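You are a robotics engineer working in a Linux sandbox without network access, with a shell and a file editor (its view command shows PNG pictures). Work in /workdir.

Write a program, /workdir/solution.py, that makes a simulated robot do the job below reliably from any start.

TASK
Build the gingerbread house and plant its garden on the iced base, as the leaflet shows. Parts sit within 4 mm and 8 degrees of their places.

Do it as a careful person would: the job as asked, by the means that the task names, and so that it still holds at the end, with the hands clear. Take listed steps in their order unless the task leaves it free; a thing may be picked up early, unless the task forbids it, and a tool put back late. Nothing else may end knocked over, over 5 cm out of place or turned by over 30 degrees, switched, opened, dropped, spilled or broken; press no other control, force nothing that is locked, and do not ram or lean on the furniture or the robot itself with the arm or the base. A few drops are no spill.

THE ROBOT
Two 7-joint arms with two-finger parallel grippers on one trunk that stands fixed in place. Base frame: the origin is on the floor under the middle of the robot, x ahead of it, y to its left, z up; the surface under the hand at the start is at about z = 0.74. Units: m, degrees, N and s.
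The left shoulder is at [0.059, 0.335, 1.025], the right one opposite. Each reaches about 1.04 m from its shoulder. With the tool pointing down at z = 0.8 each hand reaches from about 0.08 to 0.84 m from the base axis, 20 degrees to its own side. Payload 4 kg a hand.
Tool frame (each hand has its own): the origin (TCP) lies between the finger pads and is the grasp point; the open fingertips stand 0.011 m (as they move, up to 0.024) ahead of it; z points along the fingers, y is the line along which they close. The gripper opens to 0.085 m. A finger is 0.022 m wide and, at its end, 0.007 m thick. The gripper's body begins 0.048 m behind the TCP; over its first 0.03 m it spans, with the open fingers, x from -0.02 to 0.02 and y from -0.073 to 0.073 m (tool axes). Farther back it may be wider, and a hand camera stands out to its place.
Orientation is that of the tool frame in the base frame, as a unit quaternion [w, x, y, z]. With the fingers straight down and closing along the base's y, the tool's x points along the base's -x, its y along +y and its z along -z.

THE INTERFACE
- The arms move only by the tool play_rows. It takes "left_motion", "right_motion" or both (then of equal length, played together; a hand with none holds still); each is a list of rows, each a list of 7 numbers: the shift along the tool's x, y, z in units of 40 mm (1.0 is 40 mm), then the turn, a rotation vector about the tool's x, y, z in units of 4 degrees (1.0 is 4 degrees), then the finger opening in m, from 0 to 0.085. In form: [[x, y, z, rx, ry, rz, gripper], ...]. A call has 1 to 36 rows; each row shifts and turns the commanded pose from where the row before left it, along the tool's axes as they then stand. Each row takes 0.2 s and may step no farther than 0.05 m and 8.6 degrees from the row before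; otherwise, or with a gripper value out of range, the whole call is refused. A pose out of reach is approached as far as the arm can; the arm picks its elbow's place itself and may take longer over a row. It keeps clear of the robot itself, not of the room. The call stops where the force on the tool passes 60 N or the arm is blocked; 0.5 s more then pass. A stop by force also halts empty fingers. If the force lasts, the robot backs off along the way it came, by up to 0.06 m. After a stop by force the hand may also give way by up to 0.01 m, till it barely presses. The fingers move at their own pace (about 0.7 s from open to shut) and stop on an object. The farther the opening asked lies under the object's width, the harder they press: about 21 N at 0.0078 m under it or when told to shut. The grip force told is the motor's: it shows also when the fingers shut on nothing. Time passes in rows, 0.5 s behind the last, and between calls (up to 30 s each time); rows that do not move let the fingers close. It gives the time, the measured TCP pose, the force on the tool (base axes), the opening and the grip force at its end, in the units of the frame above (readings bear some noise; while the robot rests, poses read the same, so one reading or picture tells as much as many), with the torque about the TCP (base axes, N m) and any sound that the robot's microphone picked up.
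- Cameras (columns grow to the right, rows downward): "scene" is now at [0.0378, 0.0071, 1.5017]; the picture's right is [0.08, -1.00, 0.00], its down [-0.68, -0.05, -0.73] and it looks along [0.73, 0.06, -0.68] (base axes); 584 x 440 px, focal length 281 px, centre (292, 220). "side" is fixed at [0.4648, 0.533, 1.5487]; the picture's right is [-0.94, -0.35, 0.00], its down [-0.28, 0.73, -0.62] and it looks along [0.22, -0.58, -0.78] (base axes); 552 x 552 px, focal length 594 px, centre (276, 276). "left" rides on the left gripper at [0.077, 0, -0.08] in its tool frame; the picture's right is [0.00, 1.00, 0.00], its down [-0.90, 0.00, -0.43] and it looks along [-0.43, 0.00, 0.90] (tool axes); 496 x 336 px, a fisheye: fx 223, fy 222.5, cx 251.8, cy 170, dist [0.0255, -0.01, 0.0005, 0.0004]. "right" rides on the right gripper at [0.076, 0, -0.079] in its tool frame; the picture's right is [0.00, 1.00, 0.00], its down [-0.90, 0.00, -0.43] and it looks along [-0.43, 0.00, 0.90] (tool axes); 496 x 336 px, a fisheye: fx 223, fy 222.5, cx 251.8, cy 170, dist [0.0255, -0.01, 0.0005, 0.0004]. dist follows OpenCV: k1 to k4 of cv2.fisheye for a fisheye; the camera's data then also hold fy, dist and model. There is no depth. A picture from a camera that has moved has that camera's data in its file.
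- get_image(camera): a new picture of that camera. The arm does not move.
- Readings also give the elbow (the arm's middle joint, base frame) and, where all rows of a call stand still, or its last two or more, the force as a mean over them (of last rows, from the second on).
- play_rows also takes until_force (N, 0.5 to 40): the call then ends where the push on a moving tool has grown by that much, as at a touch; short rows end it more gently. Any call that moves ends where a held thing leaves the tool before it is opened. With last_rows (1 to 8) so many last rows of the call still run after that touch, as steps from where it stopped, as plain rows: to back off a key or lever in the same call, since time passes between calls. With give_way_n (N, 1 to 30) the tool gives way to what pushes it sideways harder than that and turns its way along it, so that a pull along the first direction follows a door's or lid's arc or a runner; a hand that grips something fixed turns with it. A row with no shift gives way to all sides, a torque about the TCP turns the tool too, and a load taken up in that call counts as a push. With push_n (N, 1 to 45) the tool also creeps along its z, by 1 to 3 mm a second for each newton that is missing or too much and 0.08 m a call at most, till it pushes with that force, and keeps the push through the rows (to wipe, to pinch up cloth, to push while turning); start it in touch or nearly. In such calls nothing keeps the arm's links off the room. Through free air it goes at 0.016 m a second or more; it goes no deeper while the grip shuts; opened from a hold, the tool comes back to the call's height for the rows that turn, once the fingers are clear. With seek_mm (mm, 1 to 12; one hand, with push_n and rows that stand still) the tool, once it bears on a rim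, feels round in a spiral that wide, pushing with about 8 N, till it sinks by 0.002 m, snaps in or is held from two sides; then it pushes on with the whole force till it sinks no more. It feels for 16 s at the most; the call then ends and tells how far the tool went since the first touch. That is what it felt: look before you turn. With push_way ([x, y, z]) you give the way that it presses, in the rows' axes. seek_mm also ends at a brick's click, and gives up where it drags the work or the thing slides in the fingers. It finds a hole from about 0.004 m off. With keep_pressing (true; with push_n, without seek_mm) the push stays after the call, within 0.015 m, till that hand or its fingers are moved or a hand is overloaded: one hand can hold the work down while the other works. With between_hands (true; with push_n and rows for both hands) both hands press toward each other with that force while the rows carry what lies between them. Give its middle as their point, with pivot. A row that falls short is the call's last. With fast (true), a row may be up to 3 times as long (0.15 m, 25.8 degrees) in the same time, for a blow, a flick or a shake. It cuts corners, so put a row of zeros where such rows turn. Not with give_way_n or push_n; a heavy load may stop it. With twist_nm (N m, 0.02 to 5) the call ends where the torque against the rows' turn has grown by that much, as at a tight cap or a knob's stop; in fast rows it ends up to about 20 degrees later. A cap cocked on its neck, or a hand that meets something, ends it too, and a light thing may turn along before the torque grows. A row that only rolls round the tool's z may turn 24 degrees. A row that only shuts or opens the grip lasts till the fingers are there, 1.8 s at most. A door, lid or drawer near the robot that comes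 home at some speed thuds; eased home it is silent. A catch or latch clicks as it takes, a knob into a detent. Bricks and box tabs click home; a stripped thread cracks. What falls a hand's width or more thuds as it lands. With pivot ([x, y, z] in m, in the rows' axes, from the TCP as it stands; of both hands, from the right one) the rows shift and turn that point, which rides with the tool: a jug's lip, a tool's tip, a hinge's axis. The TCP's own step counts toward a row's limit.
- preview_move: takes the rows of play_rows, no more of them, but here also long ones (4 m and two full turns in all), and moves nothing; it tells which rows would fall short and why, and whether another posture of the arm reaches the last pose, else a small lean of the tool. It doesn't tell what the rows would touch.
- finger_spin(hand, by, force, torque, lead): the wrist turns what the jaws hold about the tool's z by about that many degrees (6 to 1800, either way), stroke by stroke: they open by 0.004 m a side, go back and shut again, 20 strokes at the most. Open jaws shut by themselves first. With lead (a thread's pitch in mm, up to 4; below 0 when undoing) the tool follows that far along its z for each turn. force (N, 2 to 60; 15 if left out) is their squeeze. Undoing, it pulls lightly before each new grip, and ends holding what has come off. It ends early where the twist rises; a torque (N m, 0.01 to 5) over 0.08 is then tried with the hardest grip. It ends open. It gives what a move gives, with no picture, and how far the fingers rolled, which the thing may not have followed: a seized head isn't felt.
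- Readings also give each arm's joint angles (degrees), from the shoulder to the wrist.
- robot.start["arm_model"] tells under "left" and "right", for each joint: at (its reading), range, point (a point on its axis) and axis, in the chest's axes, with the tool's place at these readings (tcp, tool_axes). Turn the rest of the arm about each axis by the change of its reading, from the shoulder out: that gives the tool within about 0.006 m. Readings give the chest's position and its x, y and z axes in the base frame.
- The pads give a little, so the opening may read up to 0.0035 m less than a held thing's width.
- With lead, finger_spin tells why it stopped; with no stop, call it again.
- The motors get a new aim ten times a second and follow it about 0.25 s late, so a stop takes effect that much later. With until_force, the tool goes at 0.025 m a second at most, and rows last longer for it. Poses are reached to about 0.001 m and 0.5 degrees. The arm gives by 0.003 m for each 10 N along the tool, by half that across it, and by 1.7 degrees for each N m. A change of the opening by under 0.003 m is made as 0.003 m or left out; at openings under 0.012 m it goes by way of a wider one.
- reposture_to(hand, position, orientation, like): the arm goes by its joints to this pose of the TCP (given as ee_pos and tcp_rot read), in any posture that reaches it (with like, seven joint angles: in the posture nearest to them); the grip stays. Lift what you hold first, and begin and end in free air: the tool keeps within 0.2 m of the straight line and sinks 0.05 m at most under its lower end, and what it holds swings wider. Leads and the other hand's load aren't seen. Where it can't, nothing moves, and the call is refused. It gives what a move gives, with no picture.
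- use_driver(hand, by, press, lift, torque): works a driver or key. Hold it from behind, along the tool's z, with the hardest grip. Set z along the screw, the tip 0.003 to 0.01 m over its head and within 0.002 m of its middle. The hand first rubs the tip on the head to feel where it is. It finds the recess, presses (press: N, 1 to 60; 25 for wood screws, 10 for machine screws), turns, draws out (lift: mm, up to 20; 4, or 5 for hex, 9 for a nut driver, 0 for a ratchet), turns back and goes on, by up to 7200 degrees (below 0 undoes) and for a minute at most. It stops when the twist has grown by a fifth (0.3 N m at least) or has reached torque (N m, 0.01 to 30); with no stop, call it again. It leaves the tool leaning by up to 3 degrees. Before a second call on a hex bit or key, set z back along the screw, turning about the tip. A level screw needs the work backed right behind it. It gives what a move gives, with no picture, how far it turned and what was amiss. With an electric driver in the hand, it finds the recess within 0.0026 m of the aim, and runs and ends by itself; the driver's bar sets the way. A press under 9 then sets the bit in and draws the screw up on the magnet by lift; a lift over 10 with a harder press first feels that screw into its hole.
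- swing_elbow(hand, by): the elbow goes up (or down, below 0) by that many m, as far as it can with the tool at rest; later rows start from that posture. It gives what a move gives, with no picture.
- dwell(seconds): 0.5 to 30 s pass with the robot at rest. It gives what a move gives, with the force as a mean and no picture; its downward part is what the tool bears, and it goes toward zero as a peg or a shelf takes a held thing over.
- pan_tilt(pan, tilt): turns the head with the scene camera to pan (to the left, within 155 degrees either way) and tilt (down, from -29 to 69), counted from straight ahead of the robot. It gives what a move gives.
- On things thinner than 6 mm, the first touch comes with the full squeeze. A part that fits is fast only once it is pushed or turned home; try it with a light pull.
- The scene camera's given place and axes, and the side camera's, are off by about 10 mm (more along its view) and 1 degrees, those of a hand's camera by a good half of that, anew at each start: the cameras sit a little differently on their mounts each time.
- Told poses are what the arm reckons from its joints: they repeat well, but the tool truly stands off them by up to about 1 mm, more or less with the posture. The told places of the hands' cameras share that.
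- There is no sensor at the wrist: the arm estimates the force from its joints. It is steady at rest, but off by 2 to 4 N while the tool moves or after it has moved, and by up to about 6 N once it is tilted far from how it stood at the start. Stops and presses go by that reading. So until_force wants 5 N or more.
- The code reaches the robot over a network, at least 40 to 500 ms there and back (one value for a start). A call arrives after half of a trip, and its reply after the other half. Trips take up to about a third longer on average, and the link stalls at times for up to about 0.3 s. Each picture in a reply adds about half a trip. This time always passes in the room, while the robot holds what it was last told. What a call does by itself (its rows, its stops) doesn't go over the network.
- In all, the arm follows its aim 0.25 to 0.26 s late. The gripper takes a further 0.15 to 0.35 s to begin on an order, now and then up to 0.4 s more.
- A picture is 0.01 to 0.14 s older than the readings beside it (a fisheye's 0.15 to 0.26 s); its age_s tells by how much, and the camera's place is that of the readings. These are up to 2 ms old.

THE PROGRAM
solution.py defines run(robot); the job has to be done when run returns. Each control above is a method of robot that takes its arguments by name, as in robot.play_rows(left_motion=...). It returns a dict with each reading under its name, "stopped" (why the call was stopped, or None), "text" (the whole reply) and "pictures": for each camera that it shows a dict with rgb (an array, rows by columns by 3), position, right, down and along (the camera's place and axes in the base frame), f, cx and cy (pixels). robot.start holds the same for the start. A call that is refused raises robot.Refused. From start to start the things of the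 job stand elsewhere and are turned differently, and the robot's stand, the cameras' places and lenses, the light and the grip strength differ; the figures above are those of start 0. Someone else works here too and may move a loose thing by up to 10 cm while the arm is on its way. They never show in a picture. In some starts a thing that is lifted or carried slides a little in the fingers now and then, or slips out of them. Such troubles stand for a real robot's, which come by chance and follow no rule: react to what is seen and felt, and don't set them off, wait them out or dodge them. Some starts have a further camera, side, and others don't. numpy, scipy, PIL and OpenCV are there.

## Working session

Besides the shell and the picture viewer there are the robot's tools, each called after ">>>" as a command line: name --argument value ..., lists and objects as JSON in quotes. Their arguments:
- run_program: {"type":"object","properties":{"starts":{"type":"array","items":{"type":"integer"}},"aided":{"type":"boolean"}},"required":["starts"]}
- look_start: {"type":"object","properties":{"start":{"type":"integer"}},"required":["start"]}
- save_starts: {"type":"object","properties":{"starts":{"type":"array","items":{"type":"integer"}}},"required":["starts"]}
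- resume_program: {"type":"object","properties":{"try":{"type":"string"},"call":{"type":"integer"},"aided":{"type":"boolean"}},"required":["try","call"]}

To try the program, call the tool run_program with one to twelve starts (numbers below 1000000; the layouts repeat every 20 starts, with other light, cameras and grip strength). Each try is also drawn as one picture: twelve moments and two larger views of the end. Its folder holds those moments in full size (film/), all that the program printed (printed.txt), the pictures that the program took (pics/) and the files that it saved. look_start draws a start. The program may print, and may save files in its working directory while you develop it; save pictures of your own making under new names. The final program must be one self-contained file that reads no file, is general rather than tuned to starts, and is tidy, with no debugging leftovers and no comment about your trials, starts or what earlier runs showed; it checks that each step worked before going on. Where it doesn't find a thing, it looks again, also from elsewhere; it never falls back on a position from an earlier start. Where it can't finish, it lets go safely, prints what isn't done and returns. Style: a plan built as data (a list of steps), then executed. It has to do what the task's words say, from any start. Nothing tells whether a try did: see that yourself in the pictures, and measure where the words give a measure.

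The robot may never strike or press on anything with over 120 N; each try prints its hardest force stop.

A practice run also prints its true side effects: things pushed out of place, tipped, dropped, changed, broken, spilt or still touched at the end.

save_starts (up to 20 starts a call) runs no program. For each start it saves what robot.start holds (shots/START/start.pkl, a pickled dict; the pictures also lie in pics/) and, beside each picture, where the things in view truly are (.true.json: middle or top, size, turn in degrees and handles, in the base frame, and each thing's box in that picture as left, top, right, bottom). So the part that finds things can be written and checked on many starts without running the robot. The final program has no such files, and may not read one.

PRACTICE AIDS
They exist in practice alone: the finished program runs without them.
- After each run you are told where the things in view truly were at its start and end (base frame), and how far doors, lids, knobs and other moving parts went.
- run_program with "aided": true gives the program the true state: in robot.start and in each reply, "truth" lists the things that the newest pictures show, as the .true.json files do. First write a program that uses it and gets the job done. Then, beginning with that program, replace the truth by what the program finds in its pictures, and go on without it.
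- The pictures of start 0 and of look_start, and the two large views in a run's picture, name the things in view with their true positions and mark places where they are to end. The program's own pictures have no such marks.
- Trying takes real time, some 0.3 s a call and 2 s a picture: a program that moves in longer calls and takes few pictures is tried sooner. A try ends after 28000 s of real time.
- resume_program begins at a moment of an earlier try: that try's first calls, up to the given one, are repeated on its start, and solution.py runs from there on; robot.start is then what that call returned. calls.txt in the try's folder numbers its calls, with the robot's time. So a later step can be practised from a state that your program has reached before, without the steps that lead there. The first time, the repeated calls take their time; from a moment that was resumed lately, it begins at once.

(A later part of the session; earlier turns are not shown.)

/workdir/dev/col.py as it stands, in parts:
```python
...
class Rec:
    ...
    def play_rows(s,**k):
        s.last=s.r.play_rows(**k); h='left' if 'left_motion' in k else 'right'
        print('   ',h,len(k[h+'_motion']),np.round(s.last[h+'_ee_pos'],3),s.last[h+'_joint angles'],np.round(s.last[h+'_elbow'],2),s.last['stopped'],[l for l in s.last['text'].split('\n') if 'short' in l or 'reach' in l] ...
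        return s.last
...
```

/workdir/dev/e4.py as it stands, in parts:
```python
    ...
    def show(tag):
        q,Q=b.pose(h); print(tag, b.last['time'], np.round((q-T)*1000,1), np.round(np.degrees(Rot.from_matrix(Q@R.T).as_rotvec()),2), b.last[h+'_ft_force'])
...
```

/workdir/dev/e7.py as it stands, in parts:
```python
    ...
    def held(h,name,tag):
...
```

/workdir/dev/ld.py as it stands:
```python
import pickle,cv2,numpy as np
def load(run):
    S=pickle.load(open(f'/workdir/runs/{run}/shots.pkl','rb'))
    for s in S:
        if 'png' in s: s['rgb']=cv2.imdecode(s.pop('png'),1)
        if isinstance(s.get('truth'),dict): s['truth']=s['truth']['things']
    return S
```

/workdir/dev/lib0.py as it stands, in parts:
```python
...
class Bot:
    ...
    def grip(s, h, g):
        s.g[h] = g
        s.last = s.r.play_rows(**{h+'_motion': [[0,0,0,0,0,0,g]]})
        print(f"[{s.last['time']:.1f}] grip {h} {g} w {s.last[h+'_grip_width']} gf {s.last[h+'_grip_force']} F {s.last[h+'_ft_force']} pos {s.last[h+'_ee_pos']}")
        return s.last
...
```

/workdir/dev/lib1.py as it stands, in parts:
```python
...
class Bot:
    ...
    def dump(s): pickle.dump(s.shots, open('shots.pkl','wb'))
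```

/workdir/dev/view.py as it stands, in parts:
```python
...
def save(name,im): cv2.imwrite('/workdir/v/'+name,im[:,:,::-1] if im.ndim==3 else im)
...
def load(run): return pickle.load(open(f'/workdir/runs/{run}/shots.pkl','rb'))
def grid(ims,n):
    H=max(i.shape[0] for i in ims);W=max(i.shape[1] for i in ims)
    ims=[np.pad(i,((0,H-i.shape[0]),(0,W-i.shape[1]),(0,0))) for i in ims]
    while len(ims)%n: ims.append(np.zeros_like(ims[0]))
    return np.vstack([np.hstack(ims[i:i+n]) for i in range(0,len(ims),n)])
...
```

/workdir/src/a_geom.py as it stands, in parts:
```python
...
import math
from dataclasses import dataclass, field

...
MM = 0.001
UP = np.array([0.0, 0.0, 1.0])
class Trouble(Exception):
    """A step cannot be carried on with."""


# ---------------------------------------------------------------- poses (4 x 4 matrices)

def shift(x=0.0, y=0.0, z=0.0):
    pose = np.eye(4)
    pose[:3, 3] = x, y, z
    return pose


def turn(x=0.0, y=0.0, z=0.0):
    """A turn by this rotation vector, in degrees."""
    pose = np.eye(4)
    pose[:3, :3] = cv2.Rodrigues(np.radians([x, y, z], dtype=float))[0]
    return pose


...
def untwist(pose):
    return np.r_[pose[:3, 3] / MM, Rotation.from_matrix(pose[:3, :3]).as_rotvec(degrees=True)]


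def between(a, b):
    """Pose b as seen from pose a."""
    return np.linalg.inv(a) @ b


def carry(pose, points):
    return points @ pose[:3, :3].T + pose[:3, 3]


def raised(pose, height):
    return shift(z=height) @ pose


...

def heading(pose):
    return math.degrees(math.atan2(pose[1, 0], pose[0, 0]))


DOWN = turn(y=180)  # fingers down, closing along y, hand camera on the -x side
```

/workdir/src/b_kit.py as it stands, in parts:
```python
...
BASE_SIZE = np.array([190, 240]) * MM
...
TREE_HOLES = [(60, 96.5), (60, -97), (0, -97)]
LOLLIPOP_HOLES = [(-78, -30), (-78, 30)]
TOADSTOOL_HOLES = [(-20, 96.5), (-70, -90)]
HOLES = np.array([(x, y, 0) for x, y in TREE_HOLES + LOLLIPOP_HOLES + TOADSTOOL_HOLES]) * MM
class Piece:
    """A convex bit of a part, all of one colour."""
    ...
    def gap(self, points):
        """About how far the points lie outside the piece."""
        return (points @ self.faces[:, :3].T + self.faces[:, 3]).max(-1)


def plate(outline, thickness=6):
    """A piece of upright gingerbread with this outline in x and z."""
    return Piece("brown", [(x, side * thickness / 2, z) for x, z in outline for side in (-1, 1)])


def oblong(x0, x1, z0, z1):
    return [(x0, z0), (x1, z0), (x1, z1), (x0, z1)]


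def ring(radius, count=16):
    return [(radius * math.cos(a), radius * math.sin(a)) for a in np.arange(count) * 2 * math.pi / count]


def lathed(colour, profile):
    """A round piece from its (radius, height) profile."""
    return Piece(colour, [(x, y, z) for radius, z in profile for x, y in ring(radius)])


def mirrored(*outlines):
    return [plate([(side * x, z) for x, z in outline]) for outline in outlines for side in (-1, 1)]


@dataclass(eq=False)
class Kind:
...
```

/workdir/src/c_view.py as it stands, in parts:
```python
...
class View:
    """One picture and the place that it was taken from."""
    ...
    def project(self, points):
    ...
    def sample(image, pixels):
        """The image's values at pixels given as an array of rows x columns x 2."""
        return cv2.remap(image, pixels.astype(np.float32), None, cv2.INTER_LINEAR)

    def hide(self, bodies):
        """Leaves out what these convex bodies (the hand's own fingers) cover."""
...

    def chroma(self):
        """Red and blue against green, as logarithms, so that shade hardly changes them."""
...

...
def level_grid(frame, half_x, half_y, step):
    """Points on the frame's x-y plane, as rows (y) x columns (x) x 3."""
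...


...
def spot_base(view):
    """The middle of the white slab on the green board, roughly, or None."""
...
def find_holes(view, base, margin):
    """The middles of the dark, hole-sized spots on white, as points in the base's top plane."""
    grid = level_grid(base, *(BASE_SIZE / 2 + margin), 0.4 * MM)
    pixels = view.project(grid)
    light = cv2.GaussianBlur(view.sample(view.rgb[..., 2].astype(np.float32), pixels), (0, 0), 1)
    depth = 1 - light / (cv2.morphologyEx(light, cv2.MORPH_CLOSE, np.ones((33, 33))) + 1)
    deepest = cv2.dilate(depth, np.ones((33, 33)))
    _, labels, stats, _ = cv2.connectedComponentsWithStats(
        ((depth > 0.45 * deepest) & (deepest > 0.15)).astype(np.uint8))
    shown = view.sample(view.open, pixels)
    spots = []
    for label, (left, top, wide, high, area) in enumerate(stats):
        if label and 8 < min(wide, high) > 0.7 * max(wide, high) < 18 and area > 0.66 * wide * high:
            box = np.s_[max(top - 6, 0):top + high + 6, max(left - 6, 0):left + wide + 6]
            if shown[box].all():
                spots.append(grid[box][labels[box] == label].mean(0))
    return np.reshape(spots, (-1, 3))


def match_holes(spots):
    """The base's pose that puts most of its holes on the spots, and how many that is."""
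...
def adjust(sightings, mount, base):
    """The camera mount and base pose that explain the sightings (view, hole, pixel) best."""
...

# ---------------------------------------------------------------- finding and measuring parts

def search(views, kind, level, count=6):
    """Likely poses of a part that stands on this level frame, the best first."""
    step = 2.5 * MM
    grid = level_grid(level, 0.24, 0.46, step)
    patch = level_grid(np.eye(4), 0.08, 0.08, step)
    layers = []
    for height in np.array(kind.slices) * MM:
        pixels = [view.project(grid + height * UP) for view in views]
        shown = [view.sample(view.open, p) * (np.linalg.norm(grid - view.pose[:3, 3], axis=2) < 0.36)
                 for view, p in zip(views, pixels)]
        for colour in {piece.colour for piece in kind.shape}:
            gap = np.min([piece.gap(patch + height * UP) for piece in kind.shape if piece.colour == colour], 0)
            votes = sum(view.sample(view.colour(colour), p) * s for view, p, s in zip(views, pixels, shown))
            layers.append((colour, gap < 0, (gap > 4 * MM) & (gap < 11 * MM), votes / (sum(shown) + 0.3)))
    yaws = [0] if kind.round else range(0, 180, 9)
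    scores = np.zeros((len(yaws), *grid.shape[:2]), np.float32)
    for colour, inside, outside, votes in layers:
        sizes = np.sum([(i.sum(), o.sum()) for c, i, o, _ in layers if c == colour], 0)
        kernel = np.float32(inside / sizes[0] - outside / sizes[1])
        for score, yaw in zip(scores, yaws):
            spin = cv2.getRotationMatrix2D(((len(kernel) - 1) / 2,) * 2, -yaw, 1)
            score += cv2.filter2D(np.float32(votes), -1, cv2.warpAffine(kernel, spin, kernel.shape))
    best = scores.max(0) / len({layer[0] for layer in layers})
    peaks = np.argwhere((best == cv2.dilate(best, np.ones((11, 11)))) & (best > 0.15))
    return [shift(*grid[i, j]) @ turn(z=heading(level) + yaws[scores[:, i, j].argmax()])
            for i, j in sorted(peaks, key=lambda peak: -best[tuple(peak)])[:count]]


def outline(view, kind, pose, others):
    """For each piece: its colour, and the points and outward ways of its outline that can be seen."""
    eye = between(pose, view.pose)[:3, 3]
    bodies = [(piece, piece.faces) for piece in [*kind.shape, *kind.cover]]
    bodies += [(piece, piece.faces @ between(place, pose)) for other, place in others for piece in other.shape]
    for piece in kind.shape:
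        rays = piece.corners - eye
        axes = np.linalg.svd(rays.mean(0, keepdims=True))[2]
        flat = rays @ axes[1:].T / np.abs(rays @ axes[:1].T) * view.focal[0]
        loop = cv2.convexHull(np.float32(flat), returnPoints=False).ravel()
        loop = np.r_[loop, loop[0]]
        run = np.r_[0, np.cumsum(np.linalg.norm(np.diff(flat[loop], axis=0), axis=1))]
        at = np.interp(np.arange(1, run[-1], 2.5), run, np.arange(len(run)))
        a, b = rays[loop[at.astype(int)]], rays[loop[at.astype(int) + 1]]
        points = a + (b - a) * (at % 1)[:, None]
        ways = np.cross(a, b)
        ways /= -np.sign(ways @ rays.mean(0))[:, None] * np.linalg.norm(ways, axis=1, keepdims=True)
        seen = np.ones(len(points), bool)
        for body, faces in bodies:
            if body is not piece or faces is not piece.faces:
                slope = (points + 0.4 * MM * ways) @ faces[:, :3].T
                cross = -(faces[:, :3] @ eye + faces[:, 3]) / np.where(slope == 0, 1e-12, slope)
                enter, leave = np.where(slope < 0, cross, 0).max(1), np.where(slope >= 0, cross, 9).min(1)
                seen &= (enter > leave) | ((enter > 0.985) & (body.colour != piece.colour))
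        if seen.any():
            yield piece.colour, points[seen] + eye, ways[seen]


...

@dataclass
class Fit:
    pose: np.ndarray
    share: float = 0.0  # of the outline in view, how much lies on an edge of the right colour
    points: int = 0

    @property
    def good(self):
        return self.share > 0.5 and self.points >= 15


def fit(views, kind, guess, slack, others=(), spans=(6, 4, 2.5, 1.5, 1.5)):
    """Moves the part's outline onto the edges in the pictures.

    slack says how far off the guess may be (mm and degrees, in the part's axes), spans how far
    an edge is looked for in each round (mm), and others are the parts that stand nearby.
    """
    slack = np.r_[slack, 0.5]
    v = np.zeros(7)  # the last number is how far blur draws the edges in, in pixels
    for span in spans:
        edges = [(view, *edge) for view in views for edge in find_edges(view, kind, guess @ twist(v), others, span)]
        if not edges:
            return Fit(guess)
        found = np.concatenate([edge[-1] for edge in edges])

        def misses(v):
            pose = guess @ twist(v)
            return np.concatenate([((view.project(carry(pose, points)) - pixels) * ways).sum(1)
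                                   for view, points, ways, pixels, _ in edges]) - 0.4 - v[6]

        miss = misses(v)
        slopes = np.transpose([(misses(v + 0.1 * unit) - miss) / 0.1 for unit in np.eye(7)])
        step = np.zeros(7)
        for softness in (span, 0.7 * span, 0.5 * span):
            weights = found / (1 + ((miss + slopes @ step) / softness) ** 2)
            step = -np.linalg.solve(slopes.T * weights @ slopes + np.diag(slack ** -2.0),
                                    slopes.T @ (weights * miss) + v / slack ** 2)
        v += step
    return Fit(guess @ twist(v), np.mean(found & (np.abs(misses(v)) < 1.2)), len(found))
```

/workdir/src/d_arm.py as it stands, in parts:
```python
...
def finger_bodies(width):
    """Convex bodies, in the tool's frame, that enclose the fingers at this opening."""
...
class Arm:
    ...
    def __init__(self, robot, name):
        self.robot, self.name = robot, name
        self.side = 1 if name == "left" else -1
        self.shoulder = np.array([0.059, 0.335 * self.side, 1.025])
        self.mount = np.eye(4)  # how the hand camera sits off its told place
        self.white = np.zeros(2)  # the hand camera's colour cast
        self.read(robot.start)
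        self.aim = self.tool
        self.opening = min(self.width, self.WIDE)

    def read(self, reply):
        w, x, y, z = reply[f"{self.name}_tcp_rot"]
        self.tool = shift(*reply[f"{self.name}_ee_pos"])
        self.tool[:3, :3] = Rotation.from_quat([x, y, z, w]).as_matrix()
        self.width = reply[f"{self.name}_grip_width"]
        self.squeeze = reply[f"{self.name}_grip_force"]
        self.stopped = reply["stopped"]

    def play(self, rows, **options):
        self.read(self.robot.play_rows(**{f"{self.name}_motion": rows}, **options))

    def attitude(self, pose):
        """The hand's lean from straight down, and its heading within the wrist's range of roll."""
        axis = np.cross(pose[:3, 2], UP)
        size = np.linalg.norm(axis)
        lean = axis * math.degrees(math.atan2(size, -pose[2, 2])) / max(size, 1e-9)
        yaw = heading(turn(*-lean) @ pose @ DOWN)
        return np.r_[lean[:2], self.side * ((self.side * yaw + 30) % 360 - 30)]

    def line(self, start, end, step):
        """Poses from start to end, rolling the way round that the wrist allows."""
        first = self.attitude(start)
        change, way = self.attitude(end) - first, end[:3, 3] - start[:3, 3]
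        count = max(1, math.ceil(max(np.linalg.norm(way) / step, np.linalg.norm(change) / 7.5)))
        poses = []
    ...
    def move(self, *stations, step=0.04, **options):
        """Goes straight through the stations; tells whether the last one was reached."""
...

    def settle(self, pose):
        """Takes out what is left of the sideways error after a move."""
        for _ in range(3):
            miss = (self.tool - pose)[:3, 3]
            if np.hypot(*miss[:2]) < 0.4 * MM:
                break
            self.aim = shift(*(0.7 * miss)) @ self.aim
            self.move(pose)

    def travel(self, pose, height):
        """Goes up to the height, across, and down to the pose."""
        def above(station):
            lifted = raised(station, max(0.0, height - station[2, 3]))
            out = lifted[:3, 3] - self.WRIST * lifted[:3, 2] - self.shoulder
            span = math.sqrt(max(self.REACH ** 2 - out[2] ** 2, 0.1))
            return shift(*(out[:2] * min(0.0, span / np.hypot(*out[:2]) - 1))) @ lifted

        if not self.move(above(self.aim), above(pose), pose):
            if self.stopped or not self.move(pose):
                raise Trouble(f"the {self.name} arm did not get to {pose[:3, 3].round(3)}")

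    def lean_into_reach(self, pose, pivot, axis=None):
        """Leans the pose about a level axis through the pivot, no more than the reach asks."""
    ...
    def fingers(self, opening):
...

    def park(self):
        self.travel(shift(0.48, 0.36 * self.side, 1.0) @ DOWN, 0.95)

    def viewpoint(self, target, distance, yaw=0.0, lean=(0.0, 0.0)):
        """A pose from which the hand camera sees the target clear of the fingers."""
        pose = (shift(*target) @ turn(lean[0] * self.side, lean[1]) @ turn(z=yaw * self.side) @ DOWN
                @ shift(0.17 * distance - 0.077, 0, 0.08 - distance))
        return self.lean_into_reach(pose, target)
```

```bash
cd /workdir && ls runs | tail -30; ls runs/018_start12 runs/018_start12/film; cd dev; python - <<'E'
from t0 import *
S=load('018_start12'); F=[s['rgb'] for s in S if s['tag']=='final']
save('a.png',grid(F,3))
E
```

```text
013_start10
013_start11
013_start12
013_start13
013_start14
013_start15
013_start4
013_start5
014_start16
014_start17
014_start18
014_start19
014_start25
014_start29
015_start7
016_start7
017_start7
018_start12
018_start14
018_start15
018_start5
018_start7
018_start9
019_start15
020_start15
021_start15
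022_start15
023_start14
023_start15
023_start9
runs/018_start12:
calls.txt
film.png
log.txt
printed.txt
shots.pkl
solution.pyls: cannot access 'runs/018_start12/film': No such file or directory
```

View /workdir/v/a.png

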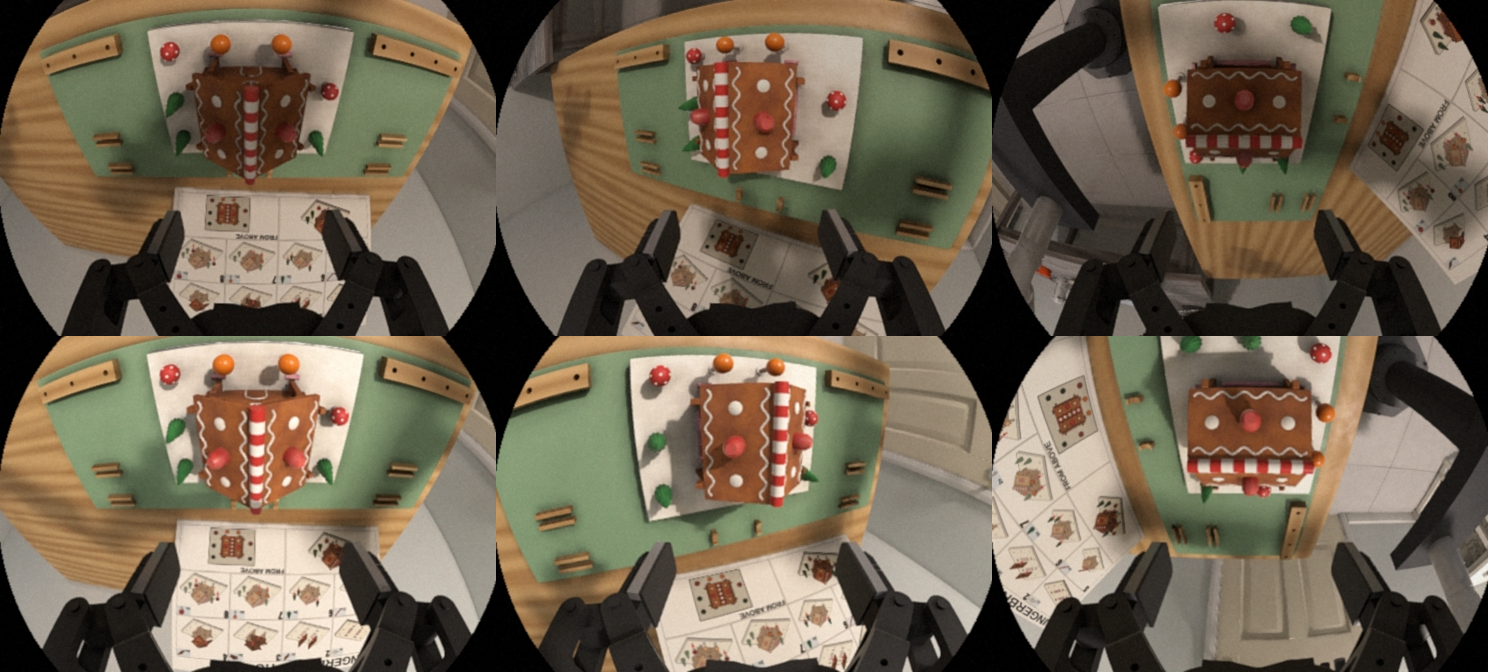

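```bash
cd /workdir && python - <<'E'
import re
p='src/a_geom.py'; s=open(p).read()
s=s.replace("from dataclasses import dataclass, field","from dataclasses import dataclass")
s=s.replace('''    """A step cannot be carried on with."""
''','''    """A step cannot be carried on with."""


class Dropped(Trouble):
    """The part has left the fingers."""
''')
s=s.replace('''def heading(pose):''','''def apart(a, b):
    """The level distance between two poses."""
    return np.linalg.norm((a - b)[:2, 3])


def heading(pose):''')
open(p,'w').write(s)

p='src/b_kit.py'; s=open(p).read()
i=s.index('@dataclass(eq=False)')
s=s[:i]+'''@dataclass
class Grasp:
    height: float        # of the point that the fingers aim at, above the part's origin
    width: float         # of the part there
    ask: float           # the opening that holds it without crushing it
    opening: float       # with which the fingers come down
    entry: float         # how far above its seat it is still clear of everything
    lean: float = 0      # of the hand, in the plane of the fingers' pads (degrees)
    back: float = 0      # how far the TCP stays behind that point
    let_go: float = -1   # how far above its seat it is let go

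    @property
    def hold(self):
        """The tool's pose in the part's frame."""
        return shift(z=self.height * MM) @ DOWN @ turn(y=self.lean) @ shift(z=-self.back * MM)


@dataclass(eq=False)
class Kind:
    name: str
    shape: list
    grasp: Grasp
    rest: float          # the height of its origin before it is used, from the top of the base
    slices: tuple        # the heights on it at which it is searched for
    spin: int = None     # the axis, if any, about which it looks the same from all sides
    cover: tuple = ()    # pale pieces and holders, which only hide some of its outline


RAILS = [Piece("wood", [(x, side * y, z) for x in (-32, 32) for y in (3.3, 10) for z in (-1, 11)]) for side in (-1, 1)]
BANDS = [Piece(("red", "white")[k % 2], [(x, *yz) for x in (10 * k - 55, 10 * k - 45) for yz in ring(6)])
         for k in range(11)]
BALL = [(10 * math.sin(a), 36 + 10 * math.cos(a)) for a in np.linspace(0.2, 2.94, 9)]

WALL = Kind("wall",
            [plate(oblong(-54.5, 54.5, 0, 25)), plate(oblong(-36.5, 36.5, 0, 50)),
             *mirrored(oblong(43.5, 54.5, 0, 50))],
            Grasp(height=45, width=6, ask=5.3, opening=28, entry=16),
            rest=-16, slices=(20, 44, 58), cover=RAILS)
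GABLE = Kind("gable",
             [plate([(-54.5, 26), (54.5, 26), (54.5, 49.5), (0, 87.5), (-54.5, 49.5)]),
              plate(oblong(-36.5, 36.5, 0, 50)),
              *mirrored(oblong(43.5, 54.5, 0, 49.5), [(50, 45), (60.2, 56), (66, 52.7), (54.5, 37.5)])],
             Grasp(height=68, width=6, ask=5.3, opening=28, entry=58, lean=12),
             rest=-16, slices=(20, 44, 72), cover=RAILS)
ROOF = Kind("roof",
            [plate(oblong(-32.2, 32.2, 0, 5), 109.5), lathed("red", [(9, 5), (9, 15), (7.5, 20), (5, 24)])],
            Grasp(height=31, width=17.5, ask=14.5, opening=35, entry=20),
            rest=-16, slices=(4, 16))
STICK = Kind("stick", BANDS[::2],
             Grasp(height=0, width=12, ask=9.1, opening=26, entry=20, lean=25, back=21.5, let_go=3),
             rest=0, slices=(2,), spin=0, cover=BANDS[1::2])
TREE = Kind("tree", [lathed("green", [(10.3, 3), (8, 18.5), (4.8, 33), (0.7, 45.7)])],
            Grasp(height=26.5, width=22, ask=19, opening=36, entry=23),
            rest=0, slices=(10, 22), spin=2)
LOLLIPOP = Kind("lollipop", [lathed("orange", BALL)],
                Grasp(height=36, width=19.5, ask=16.5, opening=36, entry=23, lean=-15, back=12),
                rest=0, slices=(36,), spin=2)
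TOADSTOOL = Kind("toadstool", [lathed("red", [(9.7, 12), (11.5, 15.5), (10.5, 20.5), (8.3, 25), (3.5, 28)])],
                 Grasp(height=30, width=20.7, ask=17.7, opening=36, entry=23),
                 rest=0, slices=(19,), spin=2)
KINDS = [GABLE, WALL, ROOF, STICK, TREE, LOLLIPOP, TOADSTOOL]


@dataclass(eq=False)
class Part:
    kind: Kind
    pose: np.ndarray

    def overlaps(self, other):
        points = np.array([piece.corners.mean(0) for piece in other.kind.shape])
        points = carry(between(self.pose, other.pose), points)
        return any(piece.gap(points).min() < 8 * MM for piece in self.kind.shape)
'''
open(p,'w').write(s)

p='src/c_view.py'; s=open(p).read()
s=s.replace("yaws = [0] if kind.round else range(0, 180, 9)","yaws = [0] if kind.spin == 2 else range(0, 180, 9)")
s=s.replace("""        if label and 8 < min(wide, high) > 0.7 * max(wide, high) < 18 and area > 0.66 * wide * high:""",
"""        short, long = sorted((wide, high))
        if label and max(8, 0.7 * long) < short and long < 26 and area > 0.66 * short * long:""")
s=s.replace("for other, place in others for piece in other.shape]","for piece in other.kind.shape]")
s=s.replace("bodies += [(piece, piece.faces @ between(place, pose)) for piece in other.kind.shape]","bodies += [(piece, piece.faces @ between(other.pose, pose)) for other in others for piece in other.kind.shape]")
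s=s.replace("""    slack = np.r_[slack, 0.5]
""","""    slack = np.r_[slack, 0.5]
    if kind.spin is not None:
        slack[3 + kind.spin] = 0.01
""")
s+='''

def find_parts(views, kind, level, others, guesses=()):
    """The parts of this kind that the pictures show standing apart from the others, the surest first."""
    fits = []
    for guess in [*guesses, *search(views, kind, level)]:
        nearest = sorted(views, key=lambda view: apart(view.pose, guess))[:4]
        fits.append(fit(nearest, kind, guess, [6, 6, 0.7, 0.3, 0.3, 8]))
    parts = []
    for found in sorted(fits, key=lambda found: -found.share):
        part = Part(kind, found.pose)
        if found.good and not any(other.overlaps(part) for other in [*others, *parts]):
            parts.append(part)
    return parts
'''
s=s.replace('''# ---------------------------------------------------------------- finding and measuring parts
''','''def colour_cast(views, base):
    """The chroma that the white icing has in these pictures."""
    samples = []
    for view in views:
        pixels = view.project(level_grid(base, *(BASE_SIZE / 2 - 0.01), 5 * MM))
        rgb = view.sample(view.rgb, pixels)
        usable = (rgb.max(-1) < 250) & (rgb.min(-1) > 70) & (view.sample(view.open, pixels) > 0)
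        samples.append(view.sample(view.chroma(), pixels)[usable] + view.white)
    return np.median(np.concatenate(samples), 0)


# ---------------------------------------------------------------- finding and measuring parts
''')
open(p,'w').write(s)

p='src/d_arm.py'; s=open(p).read()
s=s.replace('''        self.white = np.zeros(2)  # the hand camera's colour cast
''','''        self.white = np.zeros(2)  # the hand camera's colour cast
        self.base = None  # the iced base's pose, as this arm measures it
        self.holding = False
''')
s=s.replace('''        self.stopped = reply["stopped"]

    def play(self, rows, **options):
        self.read(self.robot.play_rows(**{f"{self.name}_motion": rows}, **options))
''','''        self.stopped = reply["stopped"]
        if self.holding and self.squeeze < 0.7:
            self.holding, self.aim = False, self.tool
            raise Dropped("the part slipped out of the fingers")

    def play(self, rows, **options):
        self.read(self.robot.play_rows(**{f"{self.name}_motion": rows}, **options))

    def rest(self):
        self.read(self.robot.dwell(seconds=0.5))

    def look(self):
        self.rest()
        view = View(self.robot.get_image(camera=self.name)["pictures"][self.name])
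        view.pose, view.white = view.told @ self.mount, self.white
        view.hide([carry(self.tool, body) for body in finger_bodies(self.width)])
        return view
''')
i=s.index('    def settle'); j=s.index('    def travel')
s=s[:i]+'''    def settle(self, pose):
        """Goes to a pose nearby and takes out what is left of the error."""
        for _ in range(4):
            if not np.allclose(self.aim, pose):
                self.move(pose, step=0.01)
            self.rest()
            miss = (self.tool - pose)[:3, 3]
            if np.linalg.norm(miss * [1, 1, 0.5]) < 0.35 * MM:
                break
            self.aim = shift(*(0.7 * miss)) @ self.aim

    def lower(self, pose, step=0.005):
        """Goes slowly to the pose and stops at a touch; tells how high above it the tool ends."""
        self.move(pose, step=step, until_force=6)
        return (self.tool - pose)[2, 3]

'''+s[j:]
i=s.index('    def park'); j=s.index('    def viewpoint')
s=s[:i]+'''    def grip(self, grasp):
        """Closes on a part, and tells whether it is held.

        The fingers stop a little short of a thin plate now and then, so they try from several openings.
        """
        for attempt in range(14):
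            if attempt or grasp.width < 10:
                self.fingers((grasp.width + (4, 6.4, 10.4, 4.4, 5.2, 7.3, 3.2)[attempt % 7]) * MM)
            self.fingers(grasp.ask * MM)
            self.rest()
            if self.squeeze > 2:
                self.holding = abs(self.width / MM - grasp.width) < 3
                break
        return self.holding

    def release(self, opening):
        self.holding = False
        self.fingers(opening)

    def park(self):
        home = shift(0.48, 0.36 * self.side, 1.0) @ DOWN
        if not np.allclose(self.aim, home):
            self.travel(home, 0.95)

'''+s[j:]
open(p,'w').write(s)
E
cat > src/e_job.py <<'E'


# ---------------------------------------------------------------- the job

HEAD_POSES = [(0, 48), (20, 48), (-20, 48), (0, 60), (0, 35), (45, 48), (-45, 48)]
# Looks at the base: how far to the arm's own side of its middle, the distance, the hand's heading and lean.
TOUR = [(0, 0.24, 0, (0, 0)), (0.1, 0.18, 0, (0, 0)), (-0.1, 0.18, 0, (0, 0)), (0, 0.2, 0, (0, -25)),
        (0, 0.2, 30, (25, 0)), (0.05, 0.18, 90, (0, 0)), (0, 0.2, 90, (-25, 0)), (0, 0.2, 180, (0, -25)),
        (0, 0.19, 180, (0, 0)), (-0.05, 0.18, 270, (0, 0)), (0, 0.2, 270, (-25, 0))]
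# Looks at the board, from the middle of the base: the usual ones, and others for a second search.
SURVEYS = [[(-0.04, 0.14), (0.09, 0.14), (0.09, 0.32), (-0.04, 0.32)],
           [(-0.08, 0.24), (0.03, 0.08), (0.12, 0.24), (0.03, 0.38)]]
# Sideways tries for a part that stands on the rim of its seat (mm).
NUDGES = [(0, 0), *ring(1.2, 6), *ring(2.4, 8)]
OVER_HOUSE = 0.125  # the TCP's least height over the base while it looks about
FINE = (4, 2.5, 1.5, 1.5)


class Job:
    def __init__(self, robot):
        self.robot = robot
        self.arms = [Arm(robot, name) for name in ("left", "right")]
        self.middle = None  # of the base, roughly
        self.waiting = []   # the parts that have been found and not yet used
        self.built = []     # the parts that are in place, with their poses in the base's frame

    def use(self, name):
        """The named arm, once the other one is out of its way."""
        for arm in self.arms:
            if arm.name != name:
                arm.park()
        return next(arm for arm in self.arms if arm.name == name)

    def standing(self, arm):
        return [Part(part.kind, arm.base @ part.pose) for part in self.built]

    # ------------------------------------------------------------ finding things

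    def find_base(self):
        self.clear_hands()
        for pan, tilt in HEAD_POSES:
            self.robot.pan_tilt(pan=pan, tilt=tilt)
            self.robot.dwell(seconds=0.5)
            self.middle = spot_base(View(self.robot.get_image(camera="scene")["pictures"]["scene"]))
            if self.middle is not None:
                return
        raise Trouble("the iced base is not in sight")

    def measure_base(self, hand):
        """Finds the base's pose and the hand camera's mount together, from the holes seen from all round."""
        arm, sightings = self.use(hand), []
        for aside, distance, yaw, lean in TOUR + TOUR[::-1]:
            arm.travel(arm.viewpoint(self.middle + [0, aside * arm.side, 0], distance, yaw, lean), 0)
            view = arm.look()
            if arm.base is None:
                pose, score = match_holes(find_holes(view, shift(*self.middle), 0.06))
                if score < len(HOLES) - 2:
                    continue
                arm.base = pose
            spots = find_holes(view, arm.base, 0.01)
            if len(spots) < 2:
                continue
            gaps = np.linalg.norm(carry(arm.base, HOLES)[:, None] - spots, axis=2)
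            seen = gaps.min(1) < 0.022
            sightings.append((view, HOLES[seen], view.project(spots[gaps.argmin(1)[seen]])))
            arm.mount, arm.base, error = adjust(sightings, arm.mount, arm.base)
            self.middle = arm.base[:3, 3]
            if len(sightings) >= len(TOUR) and error < 0.8:
                arm.white = colour_cast([sighting[0] for sighting in sightings], arm.base)
                return
        raise Trouble(f"the {hand} camera cannot make out the holes in the base")

    def survey(self, hand, kinds=KINDS, targets=SURVEYS[0]):
        """Looks over the board on this hand's side and notes the parts that are not yet known."""
        arm, views = self.use(hand), []
        arm.opening = arm.WIDE
        for x, y in targets:
            arm.travel(arm.viewpoint(self.middle + [x, y * arm.side, 0], 0.26), self.middle[2] + 0.17)
            views.append(arm.look())
        for kind in kinds:
            self.waiting += find_parts(views, kind, raised(arm.base, kind.rest * MM),
                                       self.waiting + self.standing(arm))

    def choose(self, arm, kind):
        """Takes off the list the part of this kind that lies farthest to the arm's side."""
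        def own(parts):
            return [part for part in parts if part.kind is kind and part.pose[1, 3] * arm.side > -0.2]

        hands = [arm.name] + [other.name for other in self.arms if other is not arm]
        for hand, targets in itertools.product(hands, SURVEYS):
            if own(self.waiting):
                break
            self.survey(hand, [kind], targets)
        if not own(self.waiting):
            raise Trouble(f"no {kind.name} is to be found within the {arm.name} arm's reach")
        part = max(own(self.waiting), key=lambda part: part.pose[1, 3] * arm.side)
        self.waiting.remove(part)
        return part

    # ------------------------------------------------------------ taking a part

    @staticmethod
    def grasp_pose(arm, kind, pose, facing):
        """Where the tool takes a part, of the ways that its symmetry allows the one nearest to facing."""
        change = heading(arm.base) + facing - heading(pose)
        pose = shift(*pose[:3, 3]) @ turn(z=heading(pose) + (change if kind.spin == 2 else 180 * round(change / 180)))
        return arm.lean_into_reach(pose @ kind.grasp.hold, pose[:3, 3], pose[:3, 0])

    def two_looks(self, arm, grasp):
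        """Poses above the grasp, and above and beside it, that keep the fingers over the house."""
        across = grasp[:3, 1] * -np.sign(grasp[:3, 1] @ (grasp[:3, 3] - arm.shoulder))
        poses = [raised(grasp, 0.055), raised(shift(*(0.06 * across)) @ grasp, 0.075)]
        for pose in poses:
            if np.all(np.abs(between(arm.base, pose)[:2, 3]) < BASE_SIZE / 2 + 0.03):
                pose[2, 3] = max(pose[2, 3], arm.base[2, 3] + OVER_HOUSE)
        return [arm.lean_into_reach(pose, grasp[:3, 3] - 0.03 * UP) for pose in poses]

    def reach_round(self, arm, part, facing):
        """Measures the part closely and brings the open fingers round it; tells whether it is between them."""
        kind, views = part.kind, []
        level = raised(arm.base, kind.rest * MM)
        arm.opening = 0.06
        for pose, height in zip(self.two_looks(arm, self.grasp_pose(arm, kind, part.pose, facing))[::-1], (0.16, 0)):
            arm.travel(pose, arm.base[2, 3] + height)
            views.append(arm.look())
        found = find_parts(views, kind, level, self.waiting + self.standing(arm), [part.pose])
        if not found or apart(found[0].pose, part.pose) > 0.025:
            self.waiting += found
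            return False
        part.pose = found[0].pose
        grasp = self.grasp_pose(arm, kind, part.pose, facing)
        arm.opening = kind.grasp.opening * MM
        arm.settle(raised(grasp, (arm.aim - grasp)[2, 3]))
        if arm.lower(grasp) < 3 * MM:
            arm.settle(grasp)
            views.append(arm.look())
            slack = [3, 3, 0.5, 0.3, 0.3, 3]
            there = fit(views[-1:], kind, part.pose, slack, spans=FINE)
            if there.good and apart(there.pose, part.pose) < 3 * MM:
                part.pose = fit(views, kind, part.pose, slack, spans=FINE).pose
                arm.settle(self.grasp_pose(arm, kind, part.pose, facing))
                return True
        arm.move(raised(arm.aim, 0.055), step=0.015)
        self.waiting.append(part)
        return False

    def measure_hold(self, arm, kind, hold):
        """The tool's pose in the held part's frame: as before, unless the picture shows that it has slid."""
        view, others = arm.look(), self.standing(arm)
        guess = arm.tool @ np.linalg.inv(hold)
        seen = fit([view], kind, guess, [2, 0.4, 2, 0.5, 2, 0.5], others, FINE)
        slide = untwist(between(guess, seen.pose))
        if seen.good and (np.linalg.norm(slide[:3]) > 2.5 or np.linalg.norm(slide[3:]) > 2.5):
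            return between(seen.pose, arm.tool)
        return hold

    # ------------------------------------------------------------ setting a part

    def seat(self, arm, kind, place, hold):
        """Carries the held part to the place and lowers it in; tells whether it went home."""
        entry = raised(place, kind.grasp.entry * MM)
        arm.travel(entry @ hold, arm.base[2, 3] + 0.176)
        for nudge in NUDGES:
            hold = self.measure_hold(arm, kind, hold)
            goal = shift(*(np.array(nudge) * MM)) @ place @ hold
            arm.settle(raised(goal, kind.grasp.entry * MM))
            if arm.lower(raised(goal, kind.grasp.let_go * MM), step=0.0015) < 3.5 * MM:
                return True
            arm.move(raised(goal, kind.grasp.entry * MM), step=0.005)
        return False

    def let_go(self, arm, kind):
        grasp = arm.aim
        arm.release((kind.grasp.width + 14) * MM)
        arm.move(shift(*(0.055 * (grasp @ np.linalg.inv(kind.grasp.hold))[:3, 2])) @ grasp, step=0.015)

    def in_place(self, arm, views, part):
        """Whether the pictures show the part where it belongs."""
        place = arm.base @ part.pose
        others = [Part(other.kind, arm.base @ other.pose) for other in self.built if other is not part]
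        seen = fit(views, part.kind, place, [3, 3, 3, 2, 2, 3], others, FINE)
        return seen.good and np.all(np.abs(untwist(between(place, seen.pose))) < [3.5, 3.5, 6, 7, 7, 7])

    def set_part(self, hand, kind, place, facing):
        for _ in range(6):
            part = self.choose(self.use(hand), kind)
            arm = self.use(hand)
            if not self.reach_round(arm, part, facing):
                continue
            if not arm.grip(kind.grasp):
                self.let_go(arm, kind)
                continue
            hold = kind.grasp.hold
            origin = arm.tool @ np.linalg.inv(hold)
            try:
                arm.move(shift(*(0.03 * origin[:3, 2])) @ arm.aim, step=0.006)
                if not self.seat(arm, kind, arm.base @ place, hold):
                    self.seat(arm, kind, origin, hold)
                    self.let_go(arm, kind)
                    continue
            except Dropped:
                continue
            self.let_go(arm, kind)
            views = []
            arm.opening = 0.06
            for pose in self.two_looks(arm, arm.base @ place @ hold):
                arm.travel(pose, 0)
                views.append(arm.look())
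            self.built.append(Part(kind, place))
            if not self.in_place(arm, views, self.built[-1]):
                print(f"the {kind.name} does not sit in its place")
            return
        raise Trouble(f"the {kind.name} could not be taken and set")

    def inspect(self):
        views = []
        for hand in ("left", "right"):
            arm = self.use(hand)
            arm.opening = arm.WIDE
            for yaw, lean in ((0, (0, -20)), (0, (-25, 0)), (270, (-20, 0))):
                arm.travel(arm.viewpoint(self.middle + 0.04 * UP, 0.24, yaw, lean), self.middle[2] + 0.19)
                views.append(arm.look())
        amiss = [part.kind.name for part in self.built if not self.in_place(arm, views, part)]
        if amiss:
            raise Trouble(f"not seen in place: {', '.join(amiss)}")

    def clear_hands(self):
        for arm in self.arms:
            arm.opening = arm.WIDE
            arm.park()


# ---------------------------------------------------------------- the plan

def at(x, y, z=0, yaw=0):
    return shift(x * MM, y * MM, z * MM) @ turn(z=yaw)


def slope(side):
    return at(0, 0, 88.5) @ turn(x=-35 * side) @ at(0, 33.5 * side, 0, 90 * side)


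# Each part's step names the hand, the kind, the place on the base, and the heading to take it with.
PLAN = [
    ("find the iced base", Job.find_base),
    ("measure the base with the right hand", Job.measure_base, "right"),
    ("find the parts on the right", Job.survey, "right"),
    ("measure the base with the left hand", Job.measure_base, "left"),
    ("find the parts on the left", Job.survey, "left"),
    ("left wall", Job.set_part, "left", WALL, at(0, 40), 90),
    ("right wall", Job.set_part, "right", WALL, at(0, -40), -90),
    ("back gable", Job.set_part, "right", GABLE, at(40, 0, yaw=-90), -90),
    ("front gable", Job.set_part, "left", GABLE, at(-40, 0, yaw=90), 90),
    ("left roof", Job.set_part, "left", ROOF, slope(1), 0),
    ("right roof", Job.set_part, "right", ROOF, slope(-1), 0),
    ("peppermint stick on the ridge", Job.set_part, "right", STICK, at(0, 0, 95, yaw=180), -90),
    ("first tree", Job.set_part, "left", TREE, at(*TREE_HOLES[0], yaw=-90), -90),
    ("second tree", Job.set_part, "right", TREE, at(*TREE_HOLES[1], yaw=90), 90),
    ("third tree", Job.set_part, "right", TREE, at(*TREE_HOLES[2], yaw=90), 90),
    ("right lollipop", Job.set_part, "right", LOLLIPOP, at(*LOLLIPOP_HOLES[0]), -90),
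    ("left lollipop", Job.set_part, "left", LOLLIPOP, at(*LOLLIPOP_HOLES[1]), 90),
    ("left toadstool", Job.set_part, "left", TOADSTOOL, at(*TOADSTOOL_HOLES[0], yaw=-90), -90),
    ("right toadstool", Job.set_part, "right", TOADSTOOL, at(*TOADSTOOL_HOLES[1], yaw=90), 90),
    ("check the whole", Job.inspect),
]


def run(robot):
    job = Job(robot)
    for number, (name, action, *details) in enumerate(PLAN):
        try:
            action(job, *details)
        except (Trouble, robot.Refused) as trouble:
            print(f"Stopped at '{name}': {trouble}. Not done: {'; '.join(step[0] for step in PLAN[number:])}.")
            break
    else:
        print("The house is built and the garden planted.")
    job.clear_hands()
E
cat > dev/lib3.py <<'E'


# ======== dev hooks
import builtins,pickle,sys,time,traceback
LOG=open('log.txt','w'); SHOTS=[]; STATE=dict(t=0,truth=None,step='',n=0)
np.set_printoptions(precision=1,suppress=True,linewidth=200,floatmode='fixed')
def log(*a): builtins.print(*a,file=LOG,flush=True)
def print(*a): builtins.print(*a); log('PRINT',*a)
def _things():
    t=STATE['truth']; return (t['things'] if isinstance(t,dict) else t) or []
CZ=dict(wall=25,gable=44.25,roof=11.5,stick=0,tree=16,lollipop=16,toadstool=7)
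def terr(kind,pose):
    c=carry(pose,np.array([0,0,CZ[kind.name]*MM])); L=[x for x in _things() if kind.name in x['name']]
    if not L: return ''
    x=min(L,key=lambda x:np.linalg.norm(x['centre']-c)); return 'err%s tilt%s'%(pose[:3,:3].T@(c-x['centre'])*1000,x.get('tilt',''))
class Rec:
    def __init__(s,r): s.r=r; s.start=r.start; s.Refused=r.Refused
    def __getattr__(s,n):
        def call(**k):
            r=getattr(s.r,n)(**k); STATE['n']+=1; STATE['t']=r.get('time',0)
            if n=='get_image':
                STATE['truth']=r.get('truth'); c=k['camera']; p=dict(r['pictures'][c]); p['png']=cv2.imencode('.png',p.pop('rgb'))[1]
                p.update(cam=c,truth=r.get('truth'),step=STATE['step'],n=STATE['n']); SHOTS.append(p)
            if n=='play_rows' and r['stopped']:
                h='left' if 'left_motion' in k else 'right'; log('      stop',h,r['stopped'][:70],np.round(r[h+'_ft_force'],1))
            return r
        return call
_look=Arm.look
def look(s):
    v=_look(s); SHOTS[-1].update(tool=s.tool,w=s.width,mount=s.mount,white=s.white,base=s.base,who=sys._getframe(1).f_code.co_name); v.idx=len(SHOTS)-1; return v
Arm.look=look
_fit=fit
def fit(views,kind,guess,*a,**k):
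    f=_fit(views,kind,guess,*a,**k); who=sys._getframe(1).f_code.co_name
    if who!='find_parts': log('    fit',who,kind.name,[v.idx for v in views],untwist(between(guess,f.pose)),'%.2f/%d'%(f.share,f.points),terr(kind,f.pose))
    return f
_fp=find_parts
def find_parts(views,kind,*a,**k):
    P=_fp(views,kind,*a,**k); log('    parts',kind.name,[v.idx for v in views],[tuple((p.pose[:3,3]*1000).round(1).tolist())+(round(heading(p.pose),1),) for p in P]); return P
def wrap(cls,name,show):
    f=getattr(cls,name)
    def g(s,*a,**k):
        r=f(s,*a,**k); log('   ',name,'#%d'%STATE['n'],show(s,r,*a,**k)); return r
    setattr(cls,name,g)
wrap(Arm,'lower',lambda s,r,pose,**k:'%s %s sq %.1f'%((s.tool-pose)[:3,3]*1000,bool(s.stopped),s.squeeze))
wrap(Arm,'grip',lambda s,r,g:'%s w %.1f sq %.1f'%(r,s.width*1000,s.squeeze))
def _step(name,action):
    def f(job,*a):
        STATE['step']=name; log('==',name,'#%d t=%.0f'%(STATE['n'],STATE['t'])); action(job,*a)
        if 'measure' in name:
            arm=job.use(a[0]); log('   mount',untwist(arm.mount),'base',untwist(shift(-.653,.01,-.764)@arm.base).round(2).tolist(),arm.white.round(2).tolist())
    return f
PLAN=[(n,_step(n,a),*d) for n,a,*d in PLAN]
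_run=run
def run(robot):
    try: _run(Rec(robot))
    except Exception: log(traceback.format_exc()); raise
    finally:
        log('end t=%.0f calls %d shots %d'%(STATE['t'],STATE['n'],len(SHOTS)))
        for i in range(0,len(SHOTS),80): pickle.dump(SHOTS[i:i+80],open('shots%d.pkl'%(i//80),'wb'))
E
cat > dev/mk.sh <<'E'
#!/bin/bash
# mk.sh [dev]
cd /workdir; cat src/[a-e]_*.py > solution.py
[ "$1" = dev ] && cat dev/lib3.py >> solution.py
python -m py_compile solution.py && rm -rf __pycache__; wc -l solution.py
E
chmod +x dev/mk.sh; tail -c 200 src/c_view.py; head -3 src/d_arm.py; dev/mk.sh dev; cat runs/018_start12/calls.txt | head -5; python - <<'E'
import pickle
S=pickle.load(open('/workdir/runs/018_start12/shots.pkl','rb')); t=S[-1]['truth']; print(type(t)); print((t['things'] if isinstance(t,dict) else t)[2])
E
```

```text
bda found: -found.share):
        part = Part(kind, found.pose)
        if found.good and not any(other.overlaps(part) for other in [*others, *parts]):
            parts.append(part)
    return parts
# ---------------------------------------------------------------- one arm

def finger_bodies(width):
993 solution.py
1 2.2 s play_rows
2 4.4 s play_rows
3 4.5 s get_image
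4 7.5 s play_rows
5 7.6 s get_image
<class 'list'>
{'name': 'gingerbread roof', 'centre': [0.653, 0.025, 0.842], 'size': [0.065, 0.11, 0.023], 'yaw': 90.0, 'tilt': 35, 'foot_top_z': [0.814, 0.87]}
```

>>> run_program --starts '[101]' --aided true

```text
start 101: the program ran to its end; ended at 1106 s after 788 calls; force stops 0; side effects: none; picture: runs/024_start101/film.png
truly, at the start (base frame, m): gingerbread wall middle [0.723, 0.235, 0.773], turned -90.0 degrees; gingerbread gable middle [0.793, 0.235, 0.792], turned -90.0 degrees; gingerbread roof middle [0.648, 0.235, 0.759], turned 0.0 degrees; gingerbread wall middle [0.723, -0.255, 0.773], turned -90.0 degrees; gingerbread gable middle [0.793, -0.255, 0.792], turned -90.0 degrees; gingerbread roof middle [0.648, -0.255, 0.759], turned 0.0 degrees; peppermint stick middle [0.799, -0.01, 0.764], turned 0.0 degrees; sugar tree middle [0.568, 0.155, 0.78], turned -90.0 degrees; sugar tree middle [0.568, 0.251, 0.78], turned -90.0 degrees; sugar tree middle [0.568, -0.25, 0.78], turned -90.0 degrees; orange lollipop middle [0.568, 0.203, 0.78], turned -90.0 degrees; orange lollipop middle [0.568, -0.31, 0.78], turned -90.0 degrees; red toadstool middle [0.568, 0.299, 0.771], turned -90.0 degrees; red toadstool middle [0.568, -0.19, 0.771], turned -90.0 degrees; iced base middle [0.653, -0.01, 0.759], turned -90.0 degrees; green work board middle [0.683, -0.01, 0.752], turned -90.0 degrees
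truly, at the end (base frame, m): gingerbread wall middle [0.653, 0.03, 0.789], turned 180.0 degrees; gingerbread gable middle [0.613, -0.01, 0.808], turned -90.0 degrees; gingerbread roof middle [0.654, 0.025, 0.842], turned 89.0 degrees; gingerbread wall middle [0.653, -0.05, 0.789], turned 0.0 degrees; gingerbread gable middle [0.693, -0.011, 0.808], turned -90.0 degrees; gingerbread roof middle [0.653, -0.045, 0.842], turned -91.0 degrees; peppermint stick middle [0.653, -0.01, 0.859], turned -91.0 degrees; sugar tree middle [0.653, -0.107, 0.78], turned -90.0 degrees; sugar tree middle [0.713, 0.087, 0.78], turned -90.0 degrees; sugar tree middle [0.713, -0.107, 0.78], turned -90.0 degrees; orange lollipop middle [0.574, 0.02, 0.78], turned -180.0 degrees; orange lollipop middle [0.574, -0.039, 0.78], turned 0.0 degrees; red toadstool middle [0.633, 0.087, 0.771], turned -90.0 degrees; red toadstool middle [0.583, -0.1, 0.771], turned -90.0 degrees
The house is built and the garden planted.
```

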